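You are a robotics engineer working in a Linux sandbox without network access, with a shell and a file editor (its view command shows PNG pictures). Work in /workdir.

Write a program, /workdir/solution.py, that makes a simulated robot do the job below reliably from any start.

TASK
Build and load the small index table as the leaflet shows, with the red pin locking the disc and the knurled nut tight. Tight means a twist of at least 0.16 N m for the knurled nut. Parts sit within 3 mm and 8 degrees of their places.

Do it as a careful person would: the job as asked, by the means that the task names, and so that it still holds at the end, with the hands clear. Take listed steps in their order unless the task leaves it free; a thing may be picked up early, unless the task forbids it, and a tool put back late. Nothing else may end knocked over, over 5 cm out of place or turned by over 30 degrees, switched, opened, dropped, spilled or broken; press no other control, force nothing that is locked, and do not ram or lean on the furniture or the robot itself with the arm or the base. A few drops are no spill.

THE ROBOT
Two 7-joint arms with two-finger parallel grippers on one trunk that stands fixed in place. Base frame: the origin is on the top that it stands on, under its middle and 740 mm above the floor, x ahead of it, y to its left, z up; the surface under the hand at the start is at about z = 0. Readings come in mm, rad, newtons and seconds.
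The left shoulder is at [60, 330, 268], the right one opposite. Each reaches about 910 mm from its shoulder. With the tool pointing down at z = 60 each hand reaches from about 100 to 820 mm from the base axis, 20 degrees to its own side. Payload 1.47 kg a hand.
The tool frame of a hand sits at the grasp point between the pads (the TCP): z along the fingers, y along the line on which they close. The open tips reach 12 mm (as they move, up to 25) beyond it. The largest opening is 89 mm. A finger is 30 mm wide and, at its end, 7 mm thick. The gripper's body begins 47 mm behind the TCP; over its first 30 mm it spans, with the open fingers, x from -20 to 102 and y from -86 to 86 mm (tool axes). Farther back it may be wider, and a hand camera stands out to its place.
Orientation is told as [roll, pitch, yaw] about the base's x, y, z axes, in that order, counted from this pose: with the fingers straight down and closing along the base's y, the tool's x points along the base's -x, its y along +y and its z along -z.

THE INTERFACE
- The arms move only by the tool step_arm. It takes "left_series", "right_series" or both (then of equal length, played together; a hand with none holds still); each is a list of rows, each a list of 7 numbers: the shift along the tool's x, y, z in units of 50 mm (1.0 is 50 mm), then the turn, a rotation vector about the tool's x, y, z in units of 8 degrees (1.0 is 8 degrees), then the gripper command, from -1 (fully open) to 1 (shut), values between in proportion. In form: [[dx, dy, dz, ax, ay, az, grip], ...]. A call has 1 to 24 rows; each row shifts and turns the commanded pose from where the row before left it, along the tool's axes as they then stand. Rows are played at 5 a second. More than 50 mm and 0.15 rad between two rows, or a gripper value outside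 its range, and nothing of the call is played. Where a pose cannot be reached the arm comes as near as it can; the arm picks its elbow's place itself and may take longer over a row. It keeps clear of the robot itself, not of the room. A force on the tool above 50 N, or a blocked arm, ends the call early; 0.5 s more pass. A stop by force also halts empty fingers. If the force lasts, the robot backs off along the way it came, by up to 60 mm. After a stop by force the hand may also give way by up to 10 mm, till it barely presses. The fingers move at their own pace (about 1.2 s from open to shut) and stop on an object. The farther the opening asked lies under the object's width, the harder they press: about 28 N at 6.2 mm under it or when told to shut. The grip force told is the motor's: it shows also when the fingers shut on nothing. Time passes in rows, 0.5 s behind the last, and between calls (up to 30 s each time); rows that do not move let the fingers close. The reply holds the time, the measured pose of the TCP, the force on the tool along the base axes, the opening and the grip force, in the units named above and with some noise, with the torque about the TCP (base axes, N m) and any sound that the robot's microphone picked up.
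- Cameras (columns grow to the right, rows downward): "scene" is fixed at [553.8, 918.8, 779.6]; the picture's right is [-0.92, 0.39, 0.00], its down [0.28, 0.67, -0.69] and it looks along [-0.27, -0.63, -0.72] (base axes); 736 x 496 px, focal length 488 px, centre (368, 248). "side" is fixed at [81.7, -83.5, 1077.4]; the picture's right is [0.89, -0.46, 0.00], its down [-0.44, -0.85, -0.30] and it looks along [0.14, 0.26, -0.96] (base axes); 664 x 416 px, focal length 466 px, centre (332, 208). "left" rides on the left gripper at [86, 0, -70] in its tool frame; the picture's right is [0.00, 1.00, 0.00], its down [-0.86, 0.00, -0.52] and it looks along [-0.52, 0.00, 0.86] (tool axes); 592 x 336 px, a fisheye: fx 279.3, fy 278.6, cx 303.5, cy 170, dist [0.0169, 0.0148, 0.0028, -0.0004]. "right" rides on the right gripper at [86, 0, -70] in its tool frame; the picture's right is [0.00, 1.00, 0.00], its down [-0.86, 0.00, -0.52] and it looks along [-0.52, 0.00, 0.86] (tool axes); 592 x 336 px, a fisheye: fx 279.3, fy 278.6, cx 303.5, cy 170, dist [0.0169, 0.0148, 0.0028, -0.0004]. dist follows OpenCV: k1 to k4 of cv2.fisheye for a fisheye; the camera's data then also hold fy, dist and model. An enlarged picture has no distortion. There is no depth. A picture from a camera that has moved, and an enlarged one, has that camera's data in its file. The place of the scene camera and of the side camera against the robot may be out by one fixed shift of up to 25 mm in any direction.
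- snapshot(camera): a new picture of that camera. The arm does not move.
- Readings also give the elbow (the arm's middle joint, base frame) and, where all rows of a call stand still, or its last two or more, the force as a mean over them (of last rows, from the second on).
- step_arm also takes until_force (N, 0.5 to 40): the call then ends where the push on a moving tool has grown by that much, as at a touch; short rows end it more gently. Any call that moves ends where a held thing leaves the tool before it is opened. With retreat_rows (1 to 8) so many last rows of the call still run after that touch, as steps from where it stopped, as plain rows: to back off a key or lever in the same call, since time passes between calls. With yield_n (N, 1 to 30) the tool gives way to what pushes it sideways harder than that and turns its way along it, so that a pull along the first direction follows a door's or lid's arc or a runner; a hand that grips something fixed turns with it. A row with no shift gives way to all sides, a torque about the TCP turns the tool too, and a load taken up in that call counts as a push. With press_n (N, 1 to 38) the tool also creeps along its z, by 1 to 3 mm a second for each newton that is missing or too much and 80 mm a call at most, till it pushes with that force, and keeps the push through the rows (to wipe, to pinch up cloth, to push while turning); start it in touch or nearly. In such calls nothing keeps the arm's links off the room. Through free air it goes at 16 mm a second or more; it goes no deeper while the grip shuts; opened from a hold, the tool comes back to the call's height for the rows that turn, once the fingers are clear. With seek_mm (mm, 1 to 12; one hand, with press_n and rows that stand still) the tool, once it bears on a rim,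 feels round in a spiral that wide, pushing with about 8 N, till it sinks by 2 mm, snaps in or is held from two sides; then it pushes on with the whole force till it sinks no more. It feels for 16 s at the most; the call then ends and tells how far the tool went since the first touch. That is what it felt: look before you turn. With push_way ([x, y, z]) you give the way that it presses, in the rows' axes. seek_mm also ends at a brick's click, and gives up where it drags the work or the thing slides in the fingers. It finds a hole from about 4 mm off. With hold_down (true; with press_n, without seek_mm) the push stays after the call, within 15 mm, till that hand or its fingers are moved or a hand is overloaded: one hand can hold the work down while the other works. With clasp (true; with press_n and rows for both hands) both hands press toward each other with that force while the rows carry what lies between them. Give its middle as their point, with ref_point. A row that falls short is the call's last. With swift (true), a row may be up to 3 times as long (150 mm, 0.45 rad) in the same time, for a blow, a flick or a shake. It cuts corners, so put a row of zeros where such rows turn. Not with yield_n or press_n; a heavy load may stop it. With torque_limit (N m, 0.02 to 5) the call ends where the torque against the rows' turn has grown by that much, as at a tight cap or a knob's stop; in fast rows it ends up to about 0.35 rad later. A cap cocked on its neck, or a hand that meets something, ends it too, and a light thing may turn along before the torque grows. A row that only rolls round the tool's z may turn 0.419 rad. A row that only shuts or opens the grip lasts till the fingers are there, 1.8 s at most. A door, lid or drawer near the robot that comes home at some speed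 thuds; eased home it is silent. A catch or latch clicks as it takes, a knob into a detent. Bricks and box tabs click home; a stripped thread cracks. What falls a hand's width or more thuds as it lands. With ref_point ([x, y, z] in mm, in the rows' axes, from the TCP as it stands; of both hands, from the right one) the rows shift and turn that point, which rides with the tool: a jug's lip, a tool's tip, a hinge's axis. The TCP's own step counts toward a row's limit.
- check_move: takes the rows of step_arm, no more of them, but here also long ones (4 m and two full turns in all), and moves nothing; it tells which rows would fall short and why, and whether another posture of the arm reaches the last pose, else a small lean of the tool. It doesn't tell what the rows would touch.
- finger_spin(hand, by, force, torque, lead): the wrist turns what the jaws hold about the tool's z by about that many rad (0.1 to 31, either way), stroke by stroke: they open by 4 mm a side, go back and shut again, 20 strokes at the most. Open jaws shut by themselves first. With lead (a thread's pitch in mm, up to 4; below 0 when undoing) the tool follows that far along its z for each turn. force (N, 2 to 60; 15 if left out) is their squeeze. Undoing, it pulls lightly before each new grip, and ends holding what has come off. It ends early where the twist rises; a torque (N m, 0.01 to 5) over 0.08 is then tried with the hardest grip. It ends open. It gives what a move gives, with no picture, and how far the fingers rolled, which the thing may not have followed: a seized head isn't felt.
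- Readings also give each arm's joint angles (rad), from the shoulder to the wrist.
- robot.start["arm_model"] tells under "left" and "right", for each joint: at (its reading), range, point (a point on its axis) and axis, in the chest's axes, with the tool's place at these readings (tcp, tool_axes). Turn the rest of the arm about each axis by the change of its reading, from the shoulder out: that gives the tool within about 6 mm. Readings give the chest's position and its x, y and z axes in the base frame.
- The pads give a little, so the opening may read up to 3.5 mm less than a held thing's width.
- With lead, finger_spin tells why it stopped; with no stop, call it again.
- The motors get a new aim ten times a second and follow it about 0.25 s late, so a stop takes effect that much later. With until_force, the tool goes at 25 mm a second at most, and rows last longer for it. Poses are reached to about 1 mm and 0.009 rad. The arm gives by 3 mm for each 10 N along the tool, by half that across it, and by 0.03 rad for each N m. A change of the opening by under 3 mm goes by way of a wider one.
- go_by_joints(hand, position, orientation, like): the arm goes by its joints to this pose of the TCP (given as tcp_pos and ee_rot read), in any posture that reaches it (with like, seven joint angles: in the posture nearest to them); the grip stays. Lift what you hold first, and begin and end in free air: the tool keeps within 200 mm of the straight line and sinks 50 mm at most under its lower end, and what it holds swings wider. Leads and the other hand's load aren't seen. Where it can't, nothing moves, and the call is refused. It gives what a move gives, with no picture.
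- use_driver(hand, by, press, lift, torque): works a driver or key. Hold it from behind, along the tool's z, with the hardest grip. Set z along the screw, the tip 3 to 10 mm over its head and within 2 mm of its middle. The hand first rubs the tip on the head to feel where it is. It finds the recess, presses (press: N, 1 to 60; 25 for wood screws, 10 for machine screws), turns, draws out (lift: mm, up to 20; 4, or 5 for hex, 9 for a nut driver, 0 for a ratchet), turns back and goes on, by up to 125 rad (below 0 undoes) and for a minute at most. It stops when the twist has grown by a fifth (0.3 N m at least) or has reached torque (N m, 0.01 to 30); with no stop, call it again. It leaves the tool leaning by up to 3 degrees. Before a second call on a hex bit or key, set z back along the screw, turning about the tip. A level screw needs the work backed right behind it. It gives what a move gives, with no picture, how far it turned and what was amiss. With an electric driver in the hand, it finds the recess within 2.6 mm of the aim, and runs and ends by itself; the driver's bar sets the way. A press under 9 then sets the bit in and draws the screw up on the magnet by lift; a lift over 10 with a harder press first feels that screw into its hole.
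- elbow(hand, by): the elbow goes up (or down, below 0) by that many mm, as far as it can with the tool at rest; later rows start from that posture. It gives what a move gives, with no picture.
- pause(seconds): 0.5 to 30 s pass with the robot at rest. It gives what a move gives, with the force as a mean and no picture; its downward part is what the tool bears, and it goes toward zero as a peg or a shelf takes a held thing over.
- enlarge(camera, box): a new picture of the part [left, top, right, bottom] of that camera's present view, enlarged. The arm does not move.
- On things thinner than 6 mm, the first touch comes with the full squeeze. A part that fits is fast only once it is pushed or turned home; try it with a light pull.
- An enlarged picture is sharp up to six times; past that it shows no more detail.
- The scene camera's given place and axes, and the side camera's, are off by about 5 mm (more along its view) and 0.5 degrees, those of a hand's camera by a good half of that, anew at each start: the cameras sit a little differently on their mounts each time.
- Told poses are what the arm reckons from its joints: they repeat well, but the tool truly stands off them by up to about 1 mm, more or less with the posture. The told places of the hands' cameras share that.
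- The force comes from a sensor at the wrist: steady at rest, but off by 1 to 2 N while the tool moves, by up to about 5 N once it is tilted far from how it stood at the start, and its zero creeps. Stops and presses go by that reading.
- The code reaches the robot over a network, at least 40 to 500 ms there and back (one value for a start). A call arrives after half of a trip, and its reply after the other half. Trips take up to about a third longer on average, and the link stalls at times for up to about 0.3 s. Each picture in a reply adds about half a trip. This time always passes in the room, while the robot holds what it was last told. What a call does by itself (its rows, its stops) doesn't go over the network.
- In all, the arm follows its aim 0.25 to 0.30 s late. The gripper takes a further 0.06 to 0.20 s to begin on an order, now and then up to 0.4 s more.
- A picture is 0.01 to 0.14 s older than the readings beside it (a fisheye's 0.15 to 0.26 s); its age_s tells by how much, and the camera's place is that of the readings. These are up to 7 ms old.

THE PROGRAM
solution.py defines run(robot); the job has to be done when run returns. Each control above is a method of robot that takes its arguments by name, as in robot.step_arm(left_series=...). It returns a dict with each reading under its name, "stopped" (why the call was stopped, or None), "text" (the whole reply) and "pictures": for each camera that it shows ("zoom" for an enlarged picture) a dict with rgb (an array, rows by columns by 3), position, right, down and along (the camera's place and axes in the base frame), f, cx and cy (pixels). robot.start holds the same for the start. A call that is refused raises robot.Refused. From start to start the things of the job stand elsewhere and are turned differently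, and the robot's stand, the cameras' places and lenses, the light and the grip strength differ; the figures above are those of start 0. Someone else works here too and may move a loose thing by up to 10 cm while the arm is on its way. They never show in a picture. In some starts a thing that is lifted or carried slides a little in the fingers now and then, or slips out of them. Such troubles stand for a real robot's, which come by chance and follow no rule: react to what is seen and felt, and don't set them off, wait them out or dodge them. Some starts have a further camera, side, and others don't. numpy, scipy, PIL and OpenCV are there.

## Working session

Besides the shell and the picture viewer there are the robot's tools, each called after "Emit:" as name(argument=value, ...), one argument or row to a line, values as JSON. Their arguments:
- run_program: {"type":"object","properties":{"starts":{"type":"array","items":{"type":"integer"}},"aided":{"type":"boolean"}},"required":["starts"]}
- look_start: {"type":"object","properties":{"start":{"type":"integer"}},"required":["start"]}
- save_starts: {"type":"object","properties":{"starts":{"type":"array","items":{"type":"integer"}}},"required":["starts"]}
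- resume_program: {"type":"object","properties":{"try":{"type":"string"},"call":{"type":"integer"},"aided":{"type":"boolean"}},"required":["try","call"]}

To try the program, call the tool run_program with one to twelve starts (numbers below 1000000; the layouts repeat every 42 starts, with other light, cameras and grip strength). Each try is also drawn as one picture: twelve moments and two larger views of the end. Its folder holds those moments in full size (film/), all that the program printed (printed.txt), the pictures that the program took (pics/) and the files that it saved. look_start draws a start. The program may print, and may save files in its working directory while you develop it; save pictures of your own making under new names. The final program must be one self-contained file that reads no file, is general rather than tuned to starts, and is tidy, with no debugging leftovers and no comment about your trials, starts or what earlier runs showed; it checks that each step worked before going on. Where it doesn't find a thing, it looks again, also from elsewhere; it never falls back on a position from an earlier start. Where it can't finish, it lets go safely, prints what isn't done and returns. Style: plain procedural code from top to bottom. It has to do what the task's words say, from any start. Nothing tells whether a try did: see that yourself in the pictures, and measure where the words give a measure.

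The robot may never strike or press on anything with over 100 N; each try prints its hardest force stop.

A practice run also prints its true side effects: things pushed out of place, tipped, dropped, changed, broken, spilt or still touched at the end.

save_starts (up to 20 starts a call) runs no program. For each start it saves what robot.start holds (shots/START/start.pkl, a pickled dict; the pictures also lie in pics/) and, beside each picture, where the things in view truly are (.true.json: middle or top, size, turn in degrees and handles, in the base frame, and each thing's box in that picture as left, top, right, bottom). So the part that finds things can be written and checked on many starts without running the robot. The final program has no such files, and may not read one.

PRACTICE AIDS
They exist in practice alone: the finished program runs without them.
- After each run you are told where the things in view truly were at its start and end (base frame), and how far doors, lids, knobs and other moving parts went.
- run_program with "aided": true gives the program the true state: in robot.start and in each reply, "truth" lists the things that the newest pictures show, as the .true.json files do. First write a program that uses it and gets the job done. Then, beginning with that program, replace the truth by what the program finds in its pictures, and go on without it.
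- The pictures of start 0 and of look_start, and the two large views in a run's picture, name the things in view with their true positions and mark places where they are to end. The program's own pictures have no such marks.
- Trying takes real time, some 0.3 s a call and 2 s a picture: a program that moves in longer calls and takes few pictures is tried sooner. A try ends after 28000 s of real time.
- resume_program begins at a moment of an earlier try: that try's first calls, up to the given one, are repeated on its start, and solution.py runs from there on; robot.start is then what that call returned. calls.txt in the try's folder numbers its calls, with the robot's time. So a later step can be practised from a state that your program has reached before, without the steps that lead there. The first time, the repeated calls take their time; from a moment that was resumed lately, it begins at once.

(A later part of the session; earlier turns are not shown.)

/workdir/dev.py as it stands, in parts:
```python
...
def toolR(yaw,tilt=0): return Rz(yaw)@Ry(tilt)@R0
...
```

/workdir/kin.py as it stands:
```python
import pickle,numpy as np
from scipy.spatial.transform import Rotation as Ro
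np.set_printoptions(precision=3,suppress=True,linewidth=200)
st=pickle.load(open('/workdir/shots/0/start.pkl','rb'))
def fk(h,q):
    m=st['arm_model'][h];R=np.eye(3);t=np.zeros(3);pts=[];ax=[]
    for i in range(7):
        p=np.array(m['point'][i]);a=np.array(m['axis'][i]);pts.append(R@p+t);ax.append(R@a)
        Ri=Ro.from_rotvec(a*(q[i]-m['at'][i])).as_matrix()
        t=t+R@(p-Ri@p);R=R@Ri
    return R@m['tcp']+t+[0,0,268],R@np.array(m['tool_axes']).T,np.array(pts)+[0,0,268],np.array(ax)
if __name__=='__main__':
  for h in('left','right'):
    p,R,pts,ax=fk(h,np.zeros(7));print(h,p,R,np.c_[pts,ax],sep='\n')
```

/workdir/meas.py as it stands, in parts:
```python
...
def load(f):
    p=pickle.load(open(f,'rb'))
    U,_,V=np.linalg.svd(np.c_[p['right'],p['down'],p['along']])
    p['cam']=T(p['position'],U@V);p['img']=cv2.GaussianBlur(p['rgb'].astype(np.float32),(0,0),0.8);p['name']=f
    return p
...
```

View /workdir/pics/a.png

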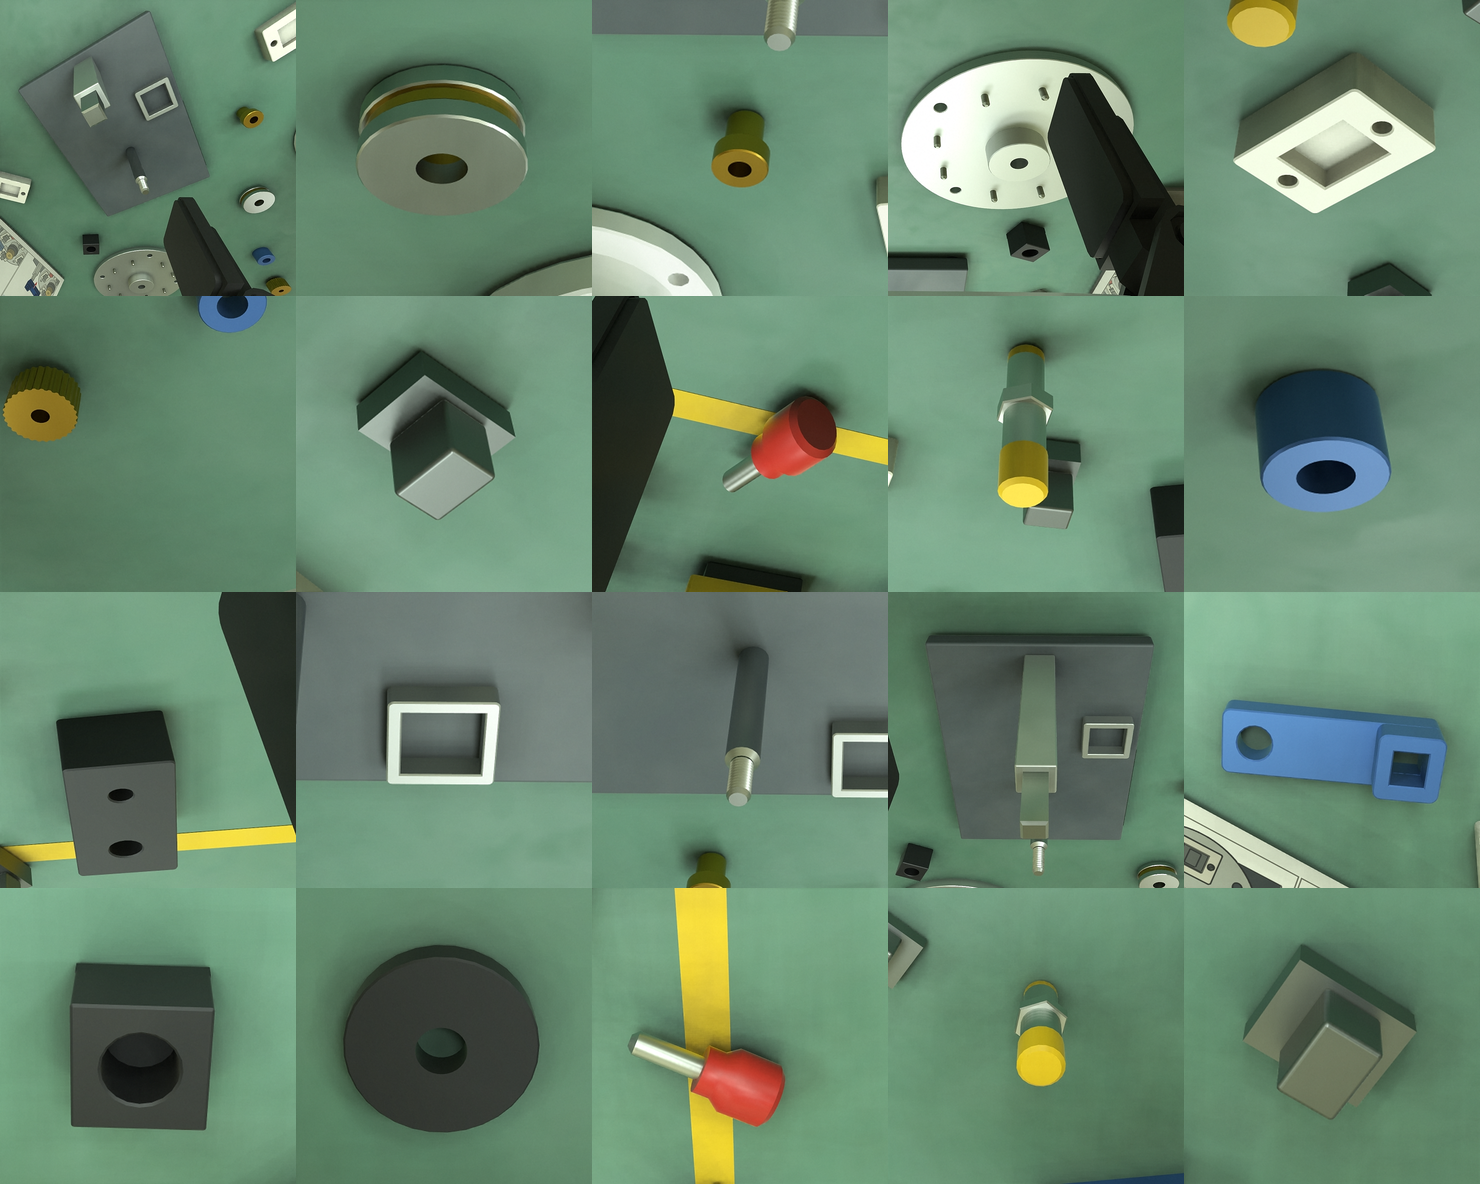

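View /workdir/pics/b.png

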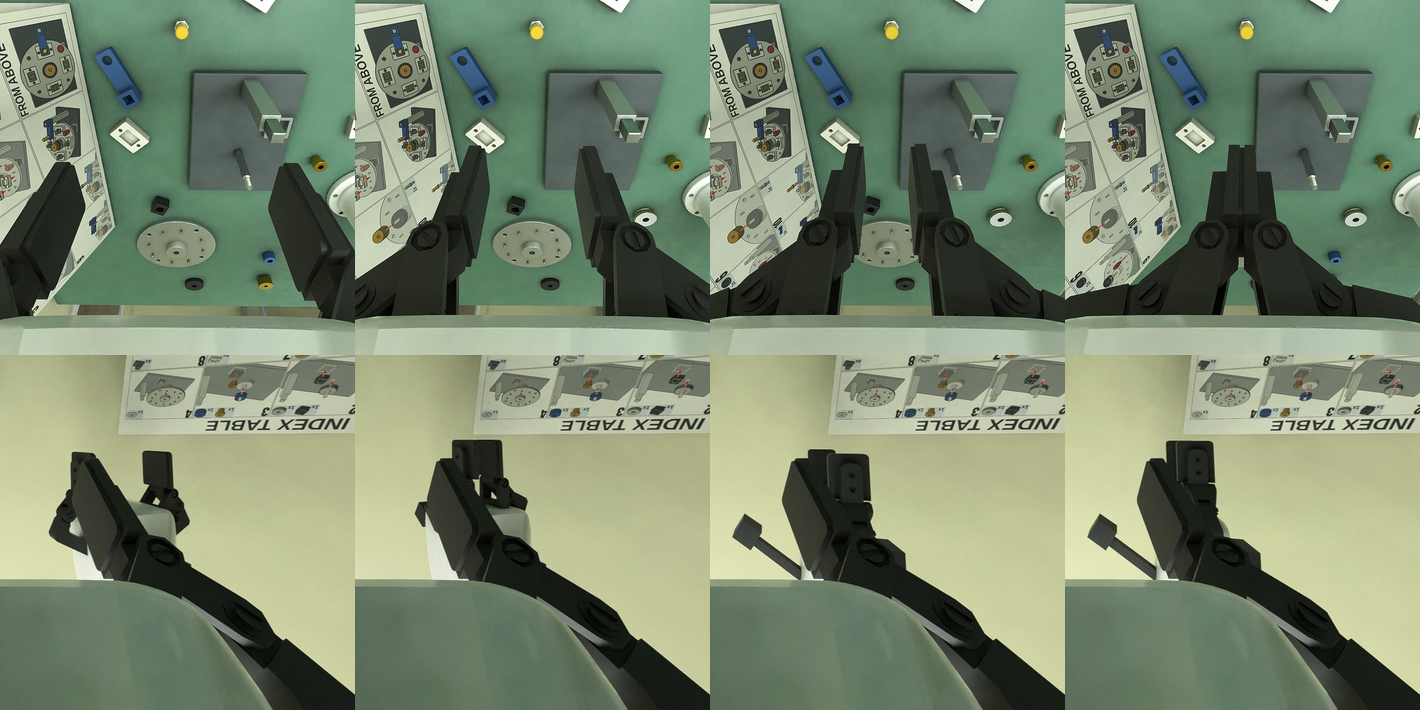

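```bash
cd /workdir
python3 kin.py; python3 - <<'E'
from kin import *
from dev import toolR
from scipy.optimize import least_squares
for h in('left','right'): print(np.array(st['arm_model'][h]['range']).T)
for h,sy in(('left',1),('right',-1)):
  for az,r,z,rel in((sy*75,380,330,180),(0,400,100,180),(0,400,100,90)):
    p=np.array([60+r*np.cos(np.radians(az)),330*sy+r*np.sin(np.radians(az)),z]);R=toolR(az+rel)
    def f(q):
        P,Q,_,_=fk(h,q);return np.r_[(P-p)/300,Ro.from_matrix(Q@R.T).as_rotvec(),q[2]]
    q=least_squares(f,[0.5,-.3,0,1.5,0,1.5,0]).x;print(h,az,rel,q,abs(f(q)).max())
import glob
for k in range(20):
    s=pickle.load(open(f'shots/{k}/start.pkl','rb'));print(k,np.round(s['left_joint angles'],1),np.round(s['right_joint angles'],1),np.round(s['left_tcp_pos']),np.round(s['right_tcp_pos']))
E
```

```text
left
[ -41.005  329.986 1150.314]
[[-1.  0.  0.]
 [-0. -1. -0.]
 [ 0. -0.  1.]]
[[  60.     330.     268.       0.       0.      -1.   ]
 [  60.     330.     268.      -0.       1.       0.   ]
 [  60.013  329.986  561.04    -0.       0.      -1.   ]
 [ 112.524  330.031  561.038   -0.       1.      -0.   ]
 [  35.013  329.958  903.524   -0.       0.      -1.   ]
 [  35.013  329.958  903.524   -0.       1.       0.   ]
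 [ -40.973  329.981 1000.514   -0.       0.      -1.   ]]
right
[ -41.056 -330.051 1150.354]
[[-1.  0. -0.]
 [-0. -1. -0.]
 [-0. -0.  1.]]
[[  60.    -330.     268.       0.       0.       1.   ]
 [  60.    -330.     268.      -0.       1.       0.   ]
 [  59.991 -330.033  561.044   -0.       0.       1.   ]
 [ 112.472 -330.003  561.059   -0.       1.       0.   ]
 [  34.961 -330.042  903.579    0.      -0.       1.   ]
 [  34.961 -330.042  903.579   -0.       1.       0.   ]
 [ -41.069 -330.015 1000.554   -0.      -0.       1.   ]]
[[-3.054 -2.025 -3.054 -0.052 -3.054 -1.658 -3.054]
 [ 3.054  2.059  3.054  3.159  3.054  3.107  3.054]]
[[-3.054 -2.025 -3.054 -0.052 -3.054 -1.658 -3.054]
 [ 3.054  2.059  3.054  3.159  3.054  3.107  3.054]]
left 75 180 [-1.309 -0.335 -0.     2.087 -0.     1.39   0.   ] 1.0421293457814803e-15
left 0 180 [ 0.    -0.02   0.     2.474 -0.     0.688  0.   ] 1.7295963941947406e-12
left 0 90 [-0.    -0.02   0.     2.474 -0.     0.688 -1.571] 1.5400776950021585e-12
right -75 180 [-1.309 -0.335  0.     2.087 -0.     1.39  -0.   ] 2.652692880171041e-15
right 0 180 [-0.    -0.02  -0.     2.473  0.     0.688 -0.   ] 1.7038780475767696e-12
right 0 90 [-0.    -0.02   0.     2.473  0.     0.688  1.571] 1.4589810840940725e-13
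0 [ 1.5 -0.7 -0.8  2.  -0.5  1.7 -2.4] [ 0.8 -0.3 -0.2  2.  -0.1  1.5 -2.5] [395. 240. 389.] [ 377. -105.  357.]
1 [-1.5 -0.3  0.3  1.9  0.1  1.5  1.9] [ 0.7  0.   0.1  1.5 -0.   1.6 -2.3] [227. 694. 367.] [391.  18. 393.]
2 [ 0.7 -0.3 -0.1  1.9 -0.   1.6 -2.5] [ 1.4 -0.6 -0.8  2.1 -0.4  1.5 -2.4] [370. 128. 385.] [ 414. -207.  317.]
3 [ 0.9 -0.3 -0.3  2.  -0.1  1.4 -2.5] [ 1.3 -0.8 -0.7  2.2 -0.5  1.6 -2.4] [374. 118. 346.] [ 384. -258.  336.]
4 [-1.2 -0.4  0.6  2.1  0.2  1.4  2.5] [ 0.4  0.2  0.3  1.4 -0.1  1.5 -2.5] [403. 498. 328.] [490. -20. 354.]
5 [-1.5 -0.2 -0.1  1.7 -0.   1.6  1.6] [ 0.9 -0.1  0.1  1.6  0.   1.6 -2.2] [ 68. 730. 416.] [318.  40. 416.]
6 [ 1.5 -0.7 -0.8  1.9 -0.5  1.8 -2.4] [ 1.  -0.4 -0.3  2.  -0.1  1.5 -2.4] [395. 242. 410.] [ 371. -124.  350.]
7 [ 0.6 -0.2  0.1  2.   0.   1.3 -2.5] [ 1.2 -1.  -0.7  2.3 -0.5  1.7 -2.4] [388.  55. 320.] [ 350. -303.  326.]
8 [ 0.8 -0.3 -0.2  2.  -0.1  1.5 -2.5] [ 1.  -0.5 -0.4  2.1 -0.2  1.4 -2.4] [373. 120. 355.] [ 363. -147.  335.]
9 [ 0.7  0.1  0.2  1.5 -0.   1.6 -2.3] [-0.9 -0.6  0.4  2.3  0.2  1.4  2.6] [391. -18. 410.] [ 374. -437.  311.]
10 [-0.6 -0.2  0.1  2.   0.   1.4  2.7] [ 1.6 -0.3 -0.6  1.8 -0.2  1.6 -2.1] [433. 507. 329.] [320. -23. 407.]
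11 [ 0.5  0.1  0.1  1.7 -0.   1.4 -2.5] [-1.1 -0.5  0.5  2.1  0.3  1.5  2.5] [463.  19. 315.] [ 386. -456.  349.]
12 [-0.6 -0.5  0.3  2.2  0.2  1.4  2.8] [ 0.7 -0.1  0.1  1.6  0.   1.6 -2.4] [404. 381. 307.] [391. -26. 404.]
13 [ 0.8 -0.3 -0.2  1.8 -0.   1.6 -2.5] [ 1.1 -0.7 -0.4  2.2 -0.3  1.6 -2.4] [378. 100. 416.] [ 339. -197.  356.]
14 [ 0.8 -0.2 -0.1  1.8 -0.   1.5 -2.4] [ 1.2 -0.9 -0.7  2.2 -0.5  1.7 -2.4] [384.  74. 380.] [ 360. -291.  339.]
15 [ 0.4  0.1  0.3  1.6 -0.   1.4 -2.4] [ 1.1 -0.8 -0.4  2.1 -0.3  1.8 -2.4] [463.   5. 309.] [ 299. -253.  413.]
16 [ 0.7 -0.3 -0.1  2.  -0.   1.5 -2.5] [ 1.2 -0.6 -0.4  2.  -0.2  1.7 -2.4] [374. 116. 370.] [ 342. -191.  411.]
17 [ 0.6  0.2  0.1  1.5 -0.   1.4 -2.4] [-0.9 -0.4  0.3  2.1  0.1  1.4  2.4] [462. -28. 318.] [ 361. -529.  338.]
18 [-1.5 -0.2 -0.   1.8 -0.   1.6  1.6] [ 0.6  0.2  0.1  1.4 -0.   1.5 -2.4] [ 69. 730. 396.] [462.  13. 363.]
19 [ 1.1 -0.8 -0.4  2.1 -0.3  1.8 -2.4] [ 0.7 -0.3  0.1  1.9  0.   1.6 -2.3] [312. 238. 404.] [318. -39. 390.]
```

```bash
cd /workdir && mkdir -p src && cat > src/p1_geo.py <<'E'
"""Builds and loads the small index table.

The hand cameras find the parts and their seats by fitting simple solid models to
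the edges in the pictures. Each part is then gripped, measured in the fingers,
lowered onto its seat under a force guard and checked there.
Lengths are in mm and angles in degrees; a pose is a 4 x 4 matrix.
"""
import itertools
from types import SimpleNamespace

import cv2
import numpy as np
from scipy import ndimage
from scipy.spatial.transform import Rotation

# ------------------------------------------------------------------ the robot

HANDS = ("left", "right")
SHOULDER = {"left": np.array([60.0, 330.0, 268.0]), "right": np.array([60.0, -330.0, 268.0])}
SIDE = {"left": 1, "right": -1}
DOWN = np.diag([-1.0, 1.0, -1.0])
PARK_JOINTS = [-1.309, -0.335, 0.0, 2.087, 0.0, 1.39, 0.0]
MOUNT = np.array([[0, -0.8558, -0.5173, 86.4], [1, 0, 0, 0], [0, -0.5173, 0.8558, -69.2], [0, 0, 0, 1]])
FULL_OPEN = 88.8


# ------------------------------------------------------------------ geometry

def pose(place=(0, 0, 0), axes=np.eye(3)):
    matrix = np.eye(4)
    matrix[:3, :3], matrix[:3, 3] = axes, place
    return matrix


def turn(x=0.0, y=0.0, z=0.0):
    return Rotation.from_rotvec([x, y, z], degrees=True).as_matrix()


def level(x, y, z=0.0, yaw=0.0):
    return pose((x, y, z), turn(z=yaw))


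def shifted(matrix, x=0.0, y=0.0, z=0.0):
    return pose((x, y, z)) @ matrix


def inverse(matrix):
    return np.linalg.inv(matrix)


def carry(matrix, points):
    return np.asarray(points, float) @ matrix[:3, :3].T + matrix[:3, 3]


def apart(a, b):
    return float(np.linalg.norm(a[:3, 3] - b[:3, 3]))


def angle_between(a, b):
    return float(np.degrees(Rotation.from_matrix(a[:3, :3].T @ b[:3, :3]).magnitude()))


def heading(vector):
    return float(np.degrees(np.arctan2(vector[1], vector[0])))


def tool_axes(yaw, tilt=0.0):
    """The fingers point down, leaning about their closing line; tilt lifts the camera."""
    return turn(z=yaw) @ turn(y=tilt) @ DOWN


def polar(hand, tool):
    """A tool pose as its arm sees it: radius, bearing, height, wrist turn, roll, tilt."""
    arm = tool[:3, 3] - SHOULDER[hand]
    yaw, roll, tilt = Rotation.from_matrix(tool[:3, :3] @ DOWN).as_euler("ZXY", degrees=True)
    bearing = heading(arm)
    return np.array([np.hypot(arm[0], arm[1]), bearing, tool[2, 3], (yaw - bearing) % 360, roll, tilt])


def from_polar(hand, values):
    radius, bearing, height, wrist, roll, tilt = values
    place = SHOULDER[hand] + turn(z=bearing) @ [radius, 0, 0]
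    axes = Rotation.from_euler("ZXY", [wrist + bearing, roll, tilt], degrees=True).as_matrix()
    return pose((place[0], place[1], height), axes @ DOWN)


def finger_reach(opening):
    """How far the finger tips stand beyond the TCP at this opening."""
    return np.sqrt(55.0 ** 2 - (35.47 - (FULL_OPEN - opening) / 2) ** 2) - 30.04


def grip_command(opening):
    return float(np.interp(opening, [0, 8, 22, 44.8, 66.8, FULL_OPEN], [1, 0.8, 0.5, 0, -0.5, -1]))

E
cat > src/p4_move.py <<'E'

# ------------------------------------------------------------------ moving

def told_pose(reply, hand):
    axes = Rotation.from_euler("xyz", reply[hand + "_ee_rot"]).as_matrix() @ DOWN
    return pose(reply[hand + "_tcp_pos"], axes)


def note(job, hand, reply):
    """Keeps the commanded pose in step with the arm; tells whether it got where it was sent."""
    job.reply = reply
    told, aim = told_pose(reply, hand), job.aim[hand]
    arrived = not reply["stopped"] and apart(told, aim) < 4 and angle_between(told, aim) < 2
    job.aim[hand] = blend(aim, told, 0.4) if arrived else told
    return arrived


def blend(a, b, share):
    step = Rotation.from_matrix(a[:3, :3].T @ b[:3, :3]).as_rotvec(degrees=True)
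    return pose(a[:3, 3] + share * (b[:3, 3] - a[:3, 3]), a[:3, :3] @ turn(*step * share))


def rows_through(start, poses, grip, step=40.0, swing=7.5):
    """Rows for step_arm through these poses, and the pose that each row ends in."""
    rows, ends = [], [start]
    for goal in poses:
        begin = ends[-1]
        count = int(max(apart(begin, goal) / step, angle_between(begin, goal) / swing)) + 1
        for k in range(1, count + 1):
            ends.append(blend(begin, goal, k / count))
            change = inverse(ends[-2]) @ ends[-1]
            spin = Rotation.from_matrix(change[:3, :3]).as_rotvec(degrees=True)
            rows.append([float(v) for v in (*change[:3, 3] / 50, *spin / 8, grip)])
    return rows, ends[1:]


def move(job, hand, poses, step=40.0, **guard):
    """Moves through the poses and comes to rest; False where the arm stopped or fell short."""
    rows, ends = rows_through(job.aim[hand], list(poses) + [poses[-1]] * 2, job.grip[hand], step)
    for first in range(0, len(rows), 24):
        reply = job.robot.step_arm(**{hand + "_series": rows[first:first + 24]}, **guard)
        job.aim[hand] = ends[first:first + 24][-1]
        if first + 24 < len(rows) and not reply["stopped"] and apart(told_pose(reply, hand), job.aim[hand]) < 4:
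            continue
        if not note(job, hand, reply):
            return False
    return True


def stand(job, hand, rows=2, **options):
    """Plays rows that stand still, for the fingers to move or the tool to press."""
    job.reply = job.robot.step_arm(**{hand + "_series": [[0.0] * 6 + [job.grip[hand]]] * rows}, **options)
    if options:
        job.aim[hand] = told_pose(job.reply, hand)
    return job.reply


def set_fingers(job, hand, opening):
    job.grip[hand] = grip_command(opening)
    return stand(job, hand)[hand + "_width"]


def park_pose(hand):
    return from_polar(hand, [380, 75 * SIDE[hand], 330, 180, 0, 0])


def park_by_joints(job, hand):
    """Brings an arm that stands in free air to its side, in its natural posture."""
    goal = park_pose(hand)
    angles = Rotation.from_matrix(goal[:3, :3] @ DOWN).as_euler("xyz")
    reply = job.robot.go_by_joints(hand=hand, position=goal[:3, 3].tolist(), orientation=angles.tolist(),
                                   like=PARK_JOINTS)
    job.reply, job.aim[hand] = reply, told_pose(reply, hand)


def sweep(hand, start, goal):
    """Poses from start to goal round the shoulder, without the wrist passing its stop."""
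    a, b = polar(hand, start), polar(hand, goal)
    wide_a, wide_b = a.copy(), b.copy()
    if abs(a[3] - b[3]) > 15 or abs(a[1] - b[1]) > 15 or abs(a[5] - b[5]) > 8:
        wide_a[0], wide_b[0] = max(a[0], 260), max(b[0], 260)
    poses = [start]
    for u, v in ((a, wide_a), (wide_a, wide_b), (wide_b, b)):
        d = v - u
        length = np.linalg.norm([d[0], np.radians(d[1]) * max(u[0], v[0]), d[2]])
        count = int(np.ceil(max(length / 28, np.hypot(d[1] + d[3], d[5]) / 7, abs(d[4]) / 7) - 1e-6))
        poses += [from_polar(hand, u + d * k / count) for k in range(1, count + 1)]
    return poses


def photo(job, hand, box):
    """An enlarged picture from a hand camera, with the tool's pose at that moment."""
    picture = job.robot.enlarge(camera=hand, box=[int(v) for v in box])["pictures"]["zoom"]
    u, _, v = np.linalg.svd(np.column_stack([picture["right"], picture["down"], picture["along"]]))
    told = pose(picture["position"], u @ v)
    return SimpleNamespace(
        hand=hand, tool=told @ inverse(MOUNT), camera=told @ inverse(MOUNT) @ job.mount[hand],
        image=cv2.GaussianBlur(np.asarray(picture["rgb"], np.float32), (0, 0), 0.8),
        focal=float(picture["f"]), centre=np.array([picture["cx"], picture["cy"]]) - 0.5)


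def photo_of(job, hand, points, margin):
    """An enlarged picture that holds these points with a margin round each."""
    rays = carry(inverse(job.aim[hand] @ job.mount[hand]), points)
    distance = np.linalg.norm(rays, axis=1)
    across = np.maximum(np.hypot(rays[:, 0], rays[:, 1]), 1e-6)
    pixels = rays[:, :2] * (280 * np.arctan2(across, rays[:, 2]) / across)[:, None] + [303.5, 170]
    room = 280 * np.arctan(margin / distance)[:, None]
    low, high = (pixels - room).min(0), (pixels + room).max(0)
    size = int(np.clip((high - low).max(), 100, 300))
    corner = np.clip((low + high - size) / 2, 0, [592 - size, 336 - size]).astype(int)
    return photo(job, hand, [*corner, *corner + size])

E
cat > build.py <<'E'
import glob
open('/workdir/core.py','w').write(''.join(open(f).read() for f in sorted(glob.glob('/workdir/src/p*.py'))))
E
python3 build.py
cat > solution.py <<'E'
import sys,pickle,time; sys.path.insert(0,'/workdir')
from core import *
def run(robot):
    job=SimpleNamespace(robot=robot,aim={h:told_pose(robot.start,h) for h in HANDS},grip={h:-1. for h in HANDS},mount={h:MOUNT for h in HANDS})
    t=time.time()
    for h in HANDS: park_by_joints(job,h)
    views=[]
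    for h,ys in (('left',(790,540,290,40)),('right',(-470,-215))):
        for y in ys:
            R=tool_axes(-90*SIDE[h],20);T=pose(np.array([340,y,500])-R@MOUNT[:3,3],R)
            ok=move(job,h,sweep(h,job.aim[h],T))
            if not ok: print('short',h,y,job.reply[h+'_tcp_pos'],T[:3,3],np.round(job.reply[h+'_joint angles'],1))
            for box in ([112,0,332,220],[275,0,495,220]):
                v=photo(job,h,box);v.image=v.image.round().astype(np.uint8);views.append(v)
        q=job.reply[h+'_joint angles']
        move(job,h,sweep(h,job.aim[h],park_pose(h)))
        print(np.round(q,1),np.round(job.reply[h+'_joint angles'],1))
    pickle.dump(views,open('survey.pkl','wb'));print(round(time.time()-t))
E
```

```text
(no output)
```

Emit:
run_program(
  starts=[0,1,5],
)

```text
start 0: the program ran to its end; ended at 48 s after 24 calls; force stops 0; side effects: none; picture: runs/011_start0/film.png
truly, at the start (base frame, mm): index table base middle [305.0, 205.0, 66.0], turned -90.0 degrees; thrust bearing middle [182.0, 396.0, 7.0], turned -13.0 degrees; spindle spacer middle [193.0, 538.0, 8.0], turned 15.0 degrees; lock block middle [432.0, 362.0, 10.0], turned 153.0 degrees; lock bush middle [170.0, 251.0, 11.0], turned -140.0 degrees; index disc middle [402.0, 498.0, 11.0], turned 99.0 degrees; hub cover middle [356.0, 669.0, 5.0], turned -11.0 degrees; nest block middle [85.0, 99.0, 7.0], turned 67.0 degrees; test piece middle [122.0, -22.0, 11.0], turned 121.0 degrees; nest block middle [313.0, -6.0, 7.0], turned 152.0 degrees; test piece middle [395.0, -22.0, 11.0], turned 70.0 degrees; nest block middle [474.0, 203.0, 7.0], turned 131.0 degrees; test piece middle [394.0, -150.0, 11.0], turned -62.0 degrees; nest block middle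 [117.0, 179.0, 7.0], turned 9.0 degrees; test piece middle [230.0, -55.0, 11.0], turned 59.0 degrees; sensor arm middle [479.0, 105.0, 13.0], turned 116.0 degrees
truly, at the end (base frame, mm): index table base middle [305.0, 205.0, 66.0], turned -90.0 degrees; thrust bearing middle [182.0, 396.0, 7.0], turned -13.0 degrees; spindle spacer middle [193.0, 538.0, 8.0], turned 15.0 degrees; lock block middle [432.0, 362.0, 10.0], turned 153.0 degrees; lock bush middle [170.0, 251.0, 11.0], turned -140.0 degrees; index disc middle [402.0, 498.0, 11.0], turned 99.0 degrees; hub cover middle [356.0, 669.0, 5.0], turned -11.0 degrees; nest block middle [85.0, 99.0, 7.0], turned 67.0 degrees; test piece middle [122.0, -22.0, 11.0], turned 121.0 degrees; nest block middle [313.0, -6.0, 7.0], turned 152.0 degrees; test piece middle [395.0, -22.0, 11.0], turned 70.0 degrees; nest block middle [474.0, 203.0, 7.0], turned 131.0 degrees; test piece middle [394.0, -150.0, 11.0], turned -62.0 degrees; nest block middle [117.0, 179.0, 7.0], turned 9.0 degrees; test piece middle [230.0, -55.0, 11.0], turned 59.0 degrees; sensor arm middle [479.0, 105.0, 13.0], turned 116.0 degrees
[-1.2 -0.8  1.4  1.2  0.5  2.1  1.9] [-1.5 -0.3  0.2  2.1  0.1  1.4 -0.1]
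[-1.  -1.   0.9  1.8  0.4  1.9  1.4] [-1.4 -0.3  0.1  2.1  0.   1.4 -0. ]
123

start 1: the program ran to its end; ended at 55 s after 24 calls; force stops 0; side effects: none; picture: runs/011_start1/film.png
truly, at the start (base frame, mm): index table base middle [219.0, 79.0, 66.0], turned -92.0 degrees; thrust bearing middle [174.0, 395.0, 7.0], turned -28.0 degrees; spindle spacer middle [66.0, 475.0, 8.0], turned 103.0 degrees; lock block middle [320.0, 582.0, 10.0], turned -141.0 degrees; lock bush middle [247.0, 613.0, 11.0], turned 129.0 degrees; index disc middle [385.0, 366.0, 11.0], turned -86.0 degrees; hub cover middle [427.0, 526.0, 5.0], turned 152.0 degrees; nest block middle [281.0, -103.0, 7.0], turned 149.0 degrees; test piece middle [355.0, 245.0, 11.0], turned 89.0 degrees; nest block middle [467.0, -101.0, 7.0], turned -169.0 degrees; test piece middle [375.0, -75.0, 11.0], turned -31.0 degrees; nest block middle [379.0, 109.0, 7.0], turned -32.0 degrees; test piece middle [394.0, -177.0, 11.0], turned 101.0 degrees; nest block middle [447.0, 33.0, 7.0], turned 88.0 degrees; test piece middle [352.0, 19.0, 11.0], turned 149.0 degrees; sensor arm middle [549.0, -124.0, 13.0], turned -42.0 degrees
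truly, at the end (base frame, mm): index table base middle [219.0, 79.0, 66.0], turned -92.0 degrees; thrust bearing middle [174.0, 395.0, 7.0], turned -28.0 degrees; spindle spacer middle [66.0, 475.0, 8.0], turned 103.0 degrees; lock block middle [320.0, 582.0, 10.0], turned -141.0 degrees; lock bush middle [247.0, 613.0, 11.0], turned 129.0 degrees; index disc middle [385.0, 366.0, 11.0], turned -86.0 degrees; hub cover middle [427.0, 526.0, 5.0], turned 152.0 degrees; nest block middle [281.0, -103.0, 7.0], turned 149.0 degrees; test piece middle [355.0, 245.0, 11.0], turned 89.0 degrees; nest block middle [467.0, -101.0, 7.0], turned -169.0 degrees; test piece middle [375.0, -75.0, 11.0], turned -31.0 degrees; nest block middle [379.0, 109.0, 7.0], turned -32.0 degrees; test piece middle [394.0, -177.0, 11.0], turned 101.0 degrees; nest block middle [447.0, 33.0, 7.0], turned 88.0 degrees; test piece middle [352.0, 19.0, 11.0], turned 149.0 degrees; sensor arm middle [549.0, -124.0, 13.0], turned -42.0 degrees
[-1.2 -0.8  1.4  1.2  0.5  2.1  1.9] [-1.6 -0.3  0.2  2.1  0.1  1.4 -0.1]
[-1.  -1.   0.9  1.8  0.4  1.9  1.4] [-1.4 -0.3  0.1  2.1  0.   1.4 -0. ]
132

start 5: the program ran to its end; ended at 49 s after 24 calls; force stops 0; side effects: none; picture: runs/011_start5/film.png
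truly, at the start (base frame, mm): index table base middle [263.0, 457.0, 66.0], turned -95.0 degrees; thrust bearing middle [393.0, 559.0, 7.0], turned 65.0 degrees; spindle spacer middle [494.0, 870.0, 8.0], turned -36.0 degrees; lock block middle [385.0, 853.0, 10.0], turned -133.0 degrees; lock bush middle [126.0, 891.0, 11.0], turned 163.0 degrees; index disc middle [342.0, 700.0, 11.0], turned -80.0 degrees; hub cover middle [178.0, 826.0, 5.0], turned 163.0 degrees; nest block middle [84.0, 130.0, 7.0], turned 101.0 degrees; test piece middle [202.0, 106.0, 11.0], turned -32.0 degrees; nest block middle [346.0, 299.0, 7.0], turned 179.0 degrees; test piece middle [115.0, 527.0, 11.0], turned 162.0 degrees; nest block middle [194.0, 242.0, 7.0], turned 20.0 degrees; test piece middle [115.0, 205.0, 11.0], turned -44.0 degrees; nest block middle [29.0, 437.0, 7.0], turned -179.0 degrees; test piece middle [328.0, 120.0, 11.0], turned 179.0 degrees; sensor arm middle [423.0, 415.0, 13.0], turned -85.0 degrees
truly, at the end (base frame, mm): index table base middle [263.0, 457.0, 66.0], turned -95.0 degrees; thrust bearing middle [393.0, 559.0, 7.0], turned 65.0 degrees; spindle spacer middle [494.0, 870.0, 8.0], turned -36.0 degrees; lock block middle [385.0, 853.0, 10.0], turned -133.0 degrees; lock bush middle [126.0, 891.0, 11.0], turned 163.0 degrees; index disc middle [342.0, 700.0, 11.0], turned -80.0 degrees; hub cover middle [178.0, 826.0, 5.0], turned 163.0 degrees; nest block middle [84.0, 130.0, 7.0], turned 101.0 degrees; test piece middle [202.0, 106.0, 11.0], turned -32.0 degrees; nest block middle [346.0, 299.0, 7.0], turned 179.0 degrees; test piece middle [115.0, 527.0, 11.0], turned 162.0 degrees; nest block middle [194.0, 242.0, 7.0], turned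 20.0 degrees; test piece middle [115.0, 205.0, 11.0], turned -44.0 degrees; nest block middle [29.0, 437.0, 7.0], turned -179.0 degrees; test piece middle [328.0, 120.0, 11.0], turned 179.0 degrees; sensor arm middle [423.0, 415.0, 13.0], turned -85.0 degrees
[-1.2 -0.8  1.4  1.2  0.5  2.1  1.9] [-1.5 -0.3  0.2  2.1  0.1  1.4 -0.1]
[-1.  -1.   0.9  1.8  0.4  1.9  1.4] [-1.4 -0.3  0.1  2.1  0.   1.4 -0. ]
126
```

```bash
cd /workdir && cat runs/011_start0/calls.txt | cut -c1-120 | head -30; ls -la --time-style=full-iso runs/011_start*/survey.pkl; cat > mosaic.py <<'E'
import sys,pickle
from core import *
def mosaic(f,px=1.5):
    V=pickle.load(open(f,'rb'))
    X,Y=np.meshgrid(np.arange(-120,860,px),np.arange(-720,1050,px),indexing='ij');P=np.c_[X.ravel(),Y.ravel(),0*X.ravel()]
    best=np.full(len(P),1e9);out=np.zeros((len(P),3),np.uint8)
    for v in V:
        Q=carry(inverse(v.camera),P);u=Q[:,:2]/Q[:,2:]*v.focal+v.centre;d=np.linalg.norm(Q,axis=1)
        ok=(u>0).all(1)&(u<591).all(1)&(d<best)&(Q[:,2]>0);best[ok]=d[ok];ui=u[ok].round().astype(int);out[ok]=v.image[ui[:,1],ui[:,0]]
    return out.reshape(*X.shape,3)[::-1,::-1]
if __name__=='__main__':
    cv2.imwrite('pics/a.png',np.vstack([mosaic(f) for f in sys.argv[1:]])[...,::-1])
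E
python3 mosaic.py runs/011_start{0,5}/survey.pkl
```

```text
1 3.9 s go_by_joints
2 7.6 s go_by_joints
3 10.5 s step_arm
4 10.7 s enlarge
5 10.9 s enlarge
6 14.5 s step_arm
7 14.6 s enlarge
8 14.9 s enlarge
9 18.3 s step_arm
10 18.4 s enlarge
11 18.7 s enlarge
12 22.3 s step_arm
13 22.5 s enlarge
14 22.7 s enlarge
15 28.3 s step_arm
16 31.9 s step_arm
17 36.3 s step_arm
18 36.4 s enlarge
19 36.6 s enlarge
20 40.1 s step_arm
21 40.2 s enlarge
22 40.5 s enlarge
23 46.1 s step_arm
24 47.8 s step_arm
-rw-r--r-- 1 agent agent 12622299 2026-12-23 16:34:12.669179098 +0000 runs/011_start0/survey.pkl
-rw-r--r-- 1 agent agent 12622299 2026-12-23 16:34:24.128503940 +0000 runs/011_start1/survey.pkl
-rw-r--r-- 1 agent agent 12622299 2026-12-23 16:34:17.712503669 +0000 runs/011_start5/survey.pkl
```

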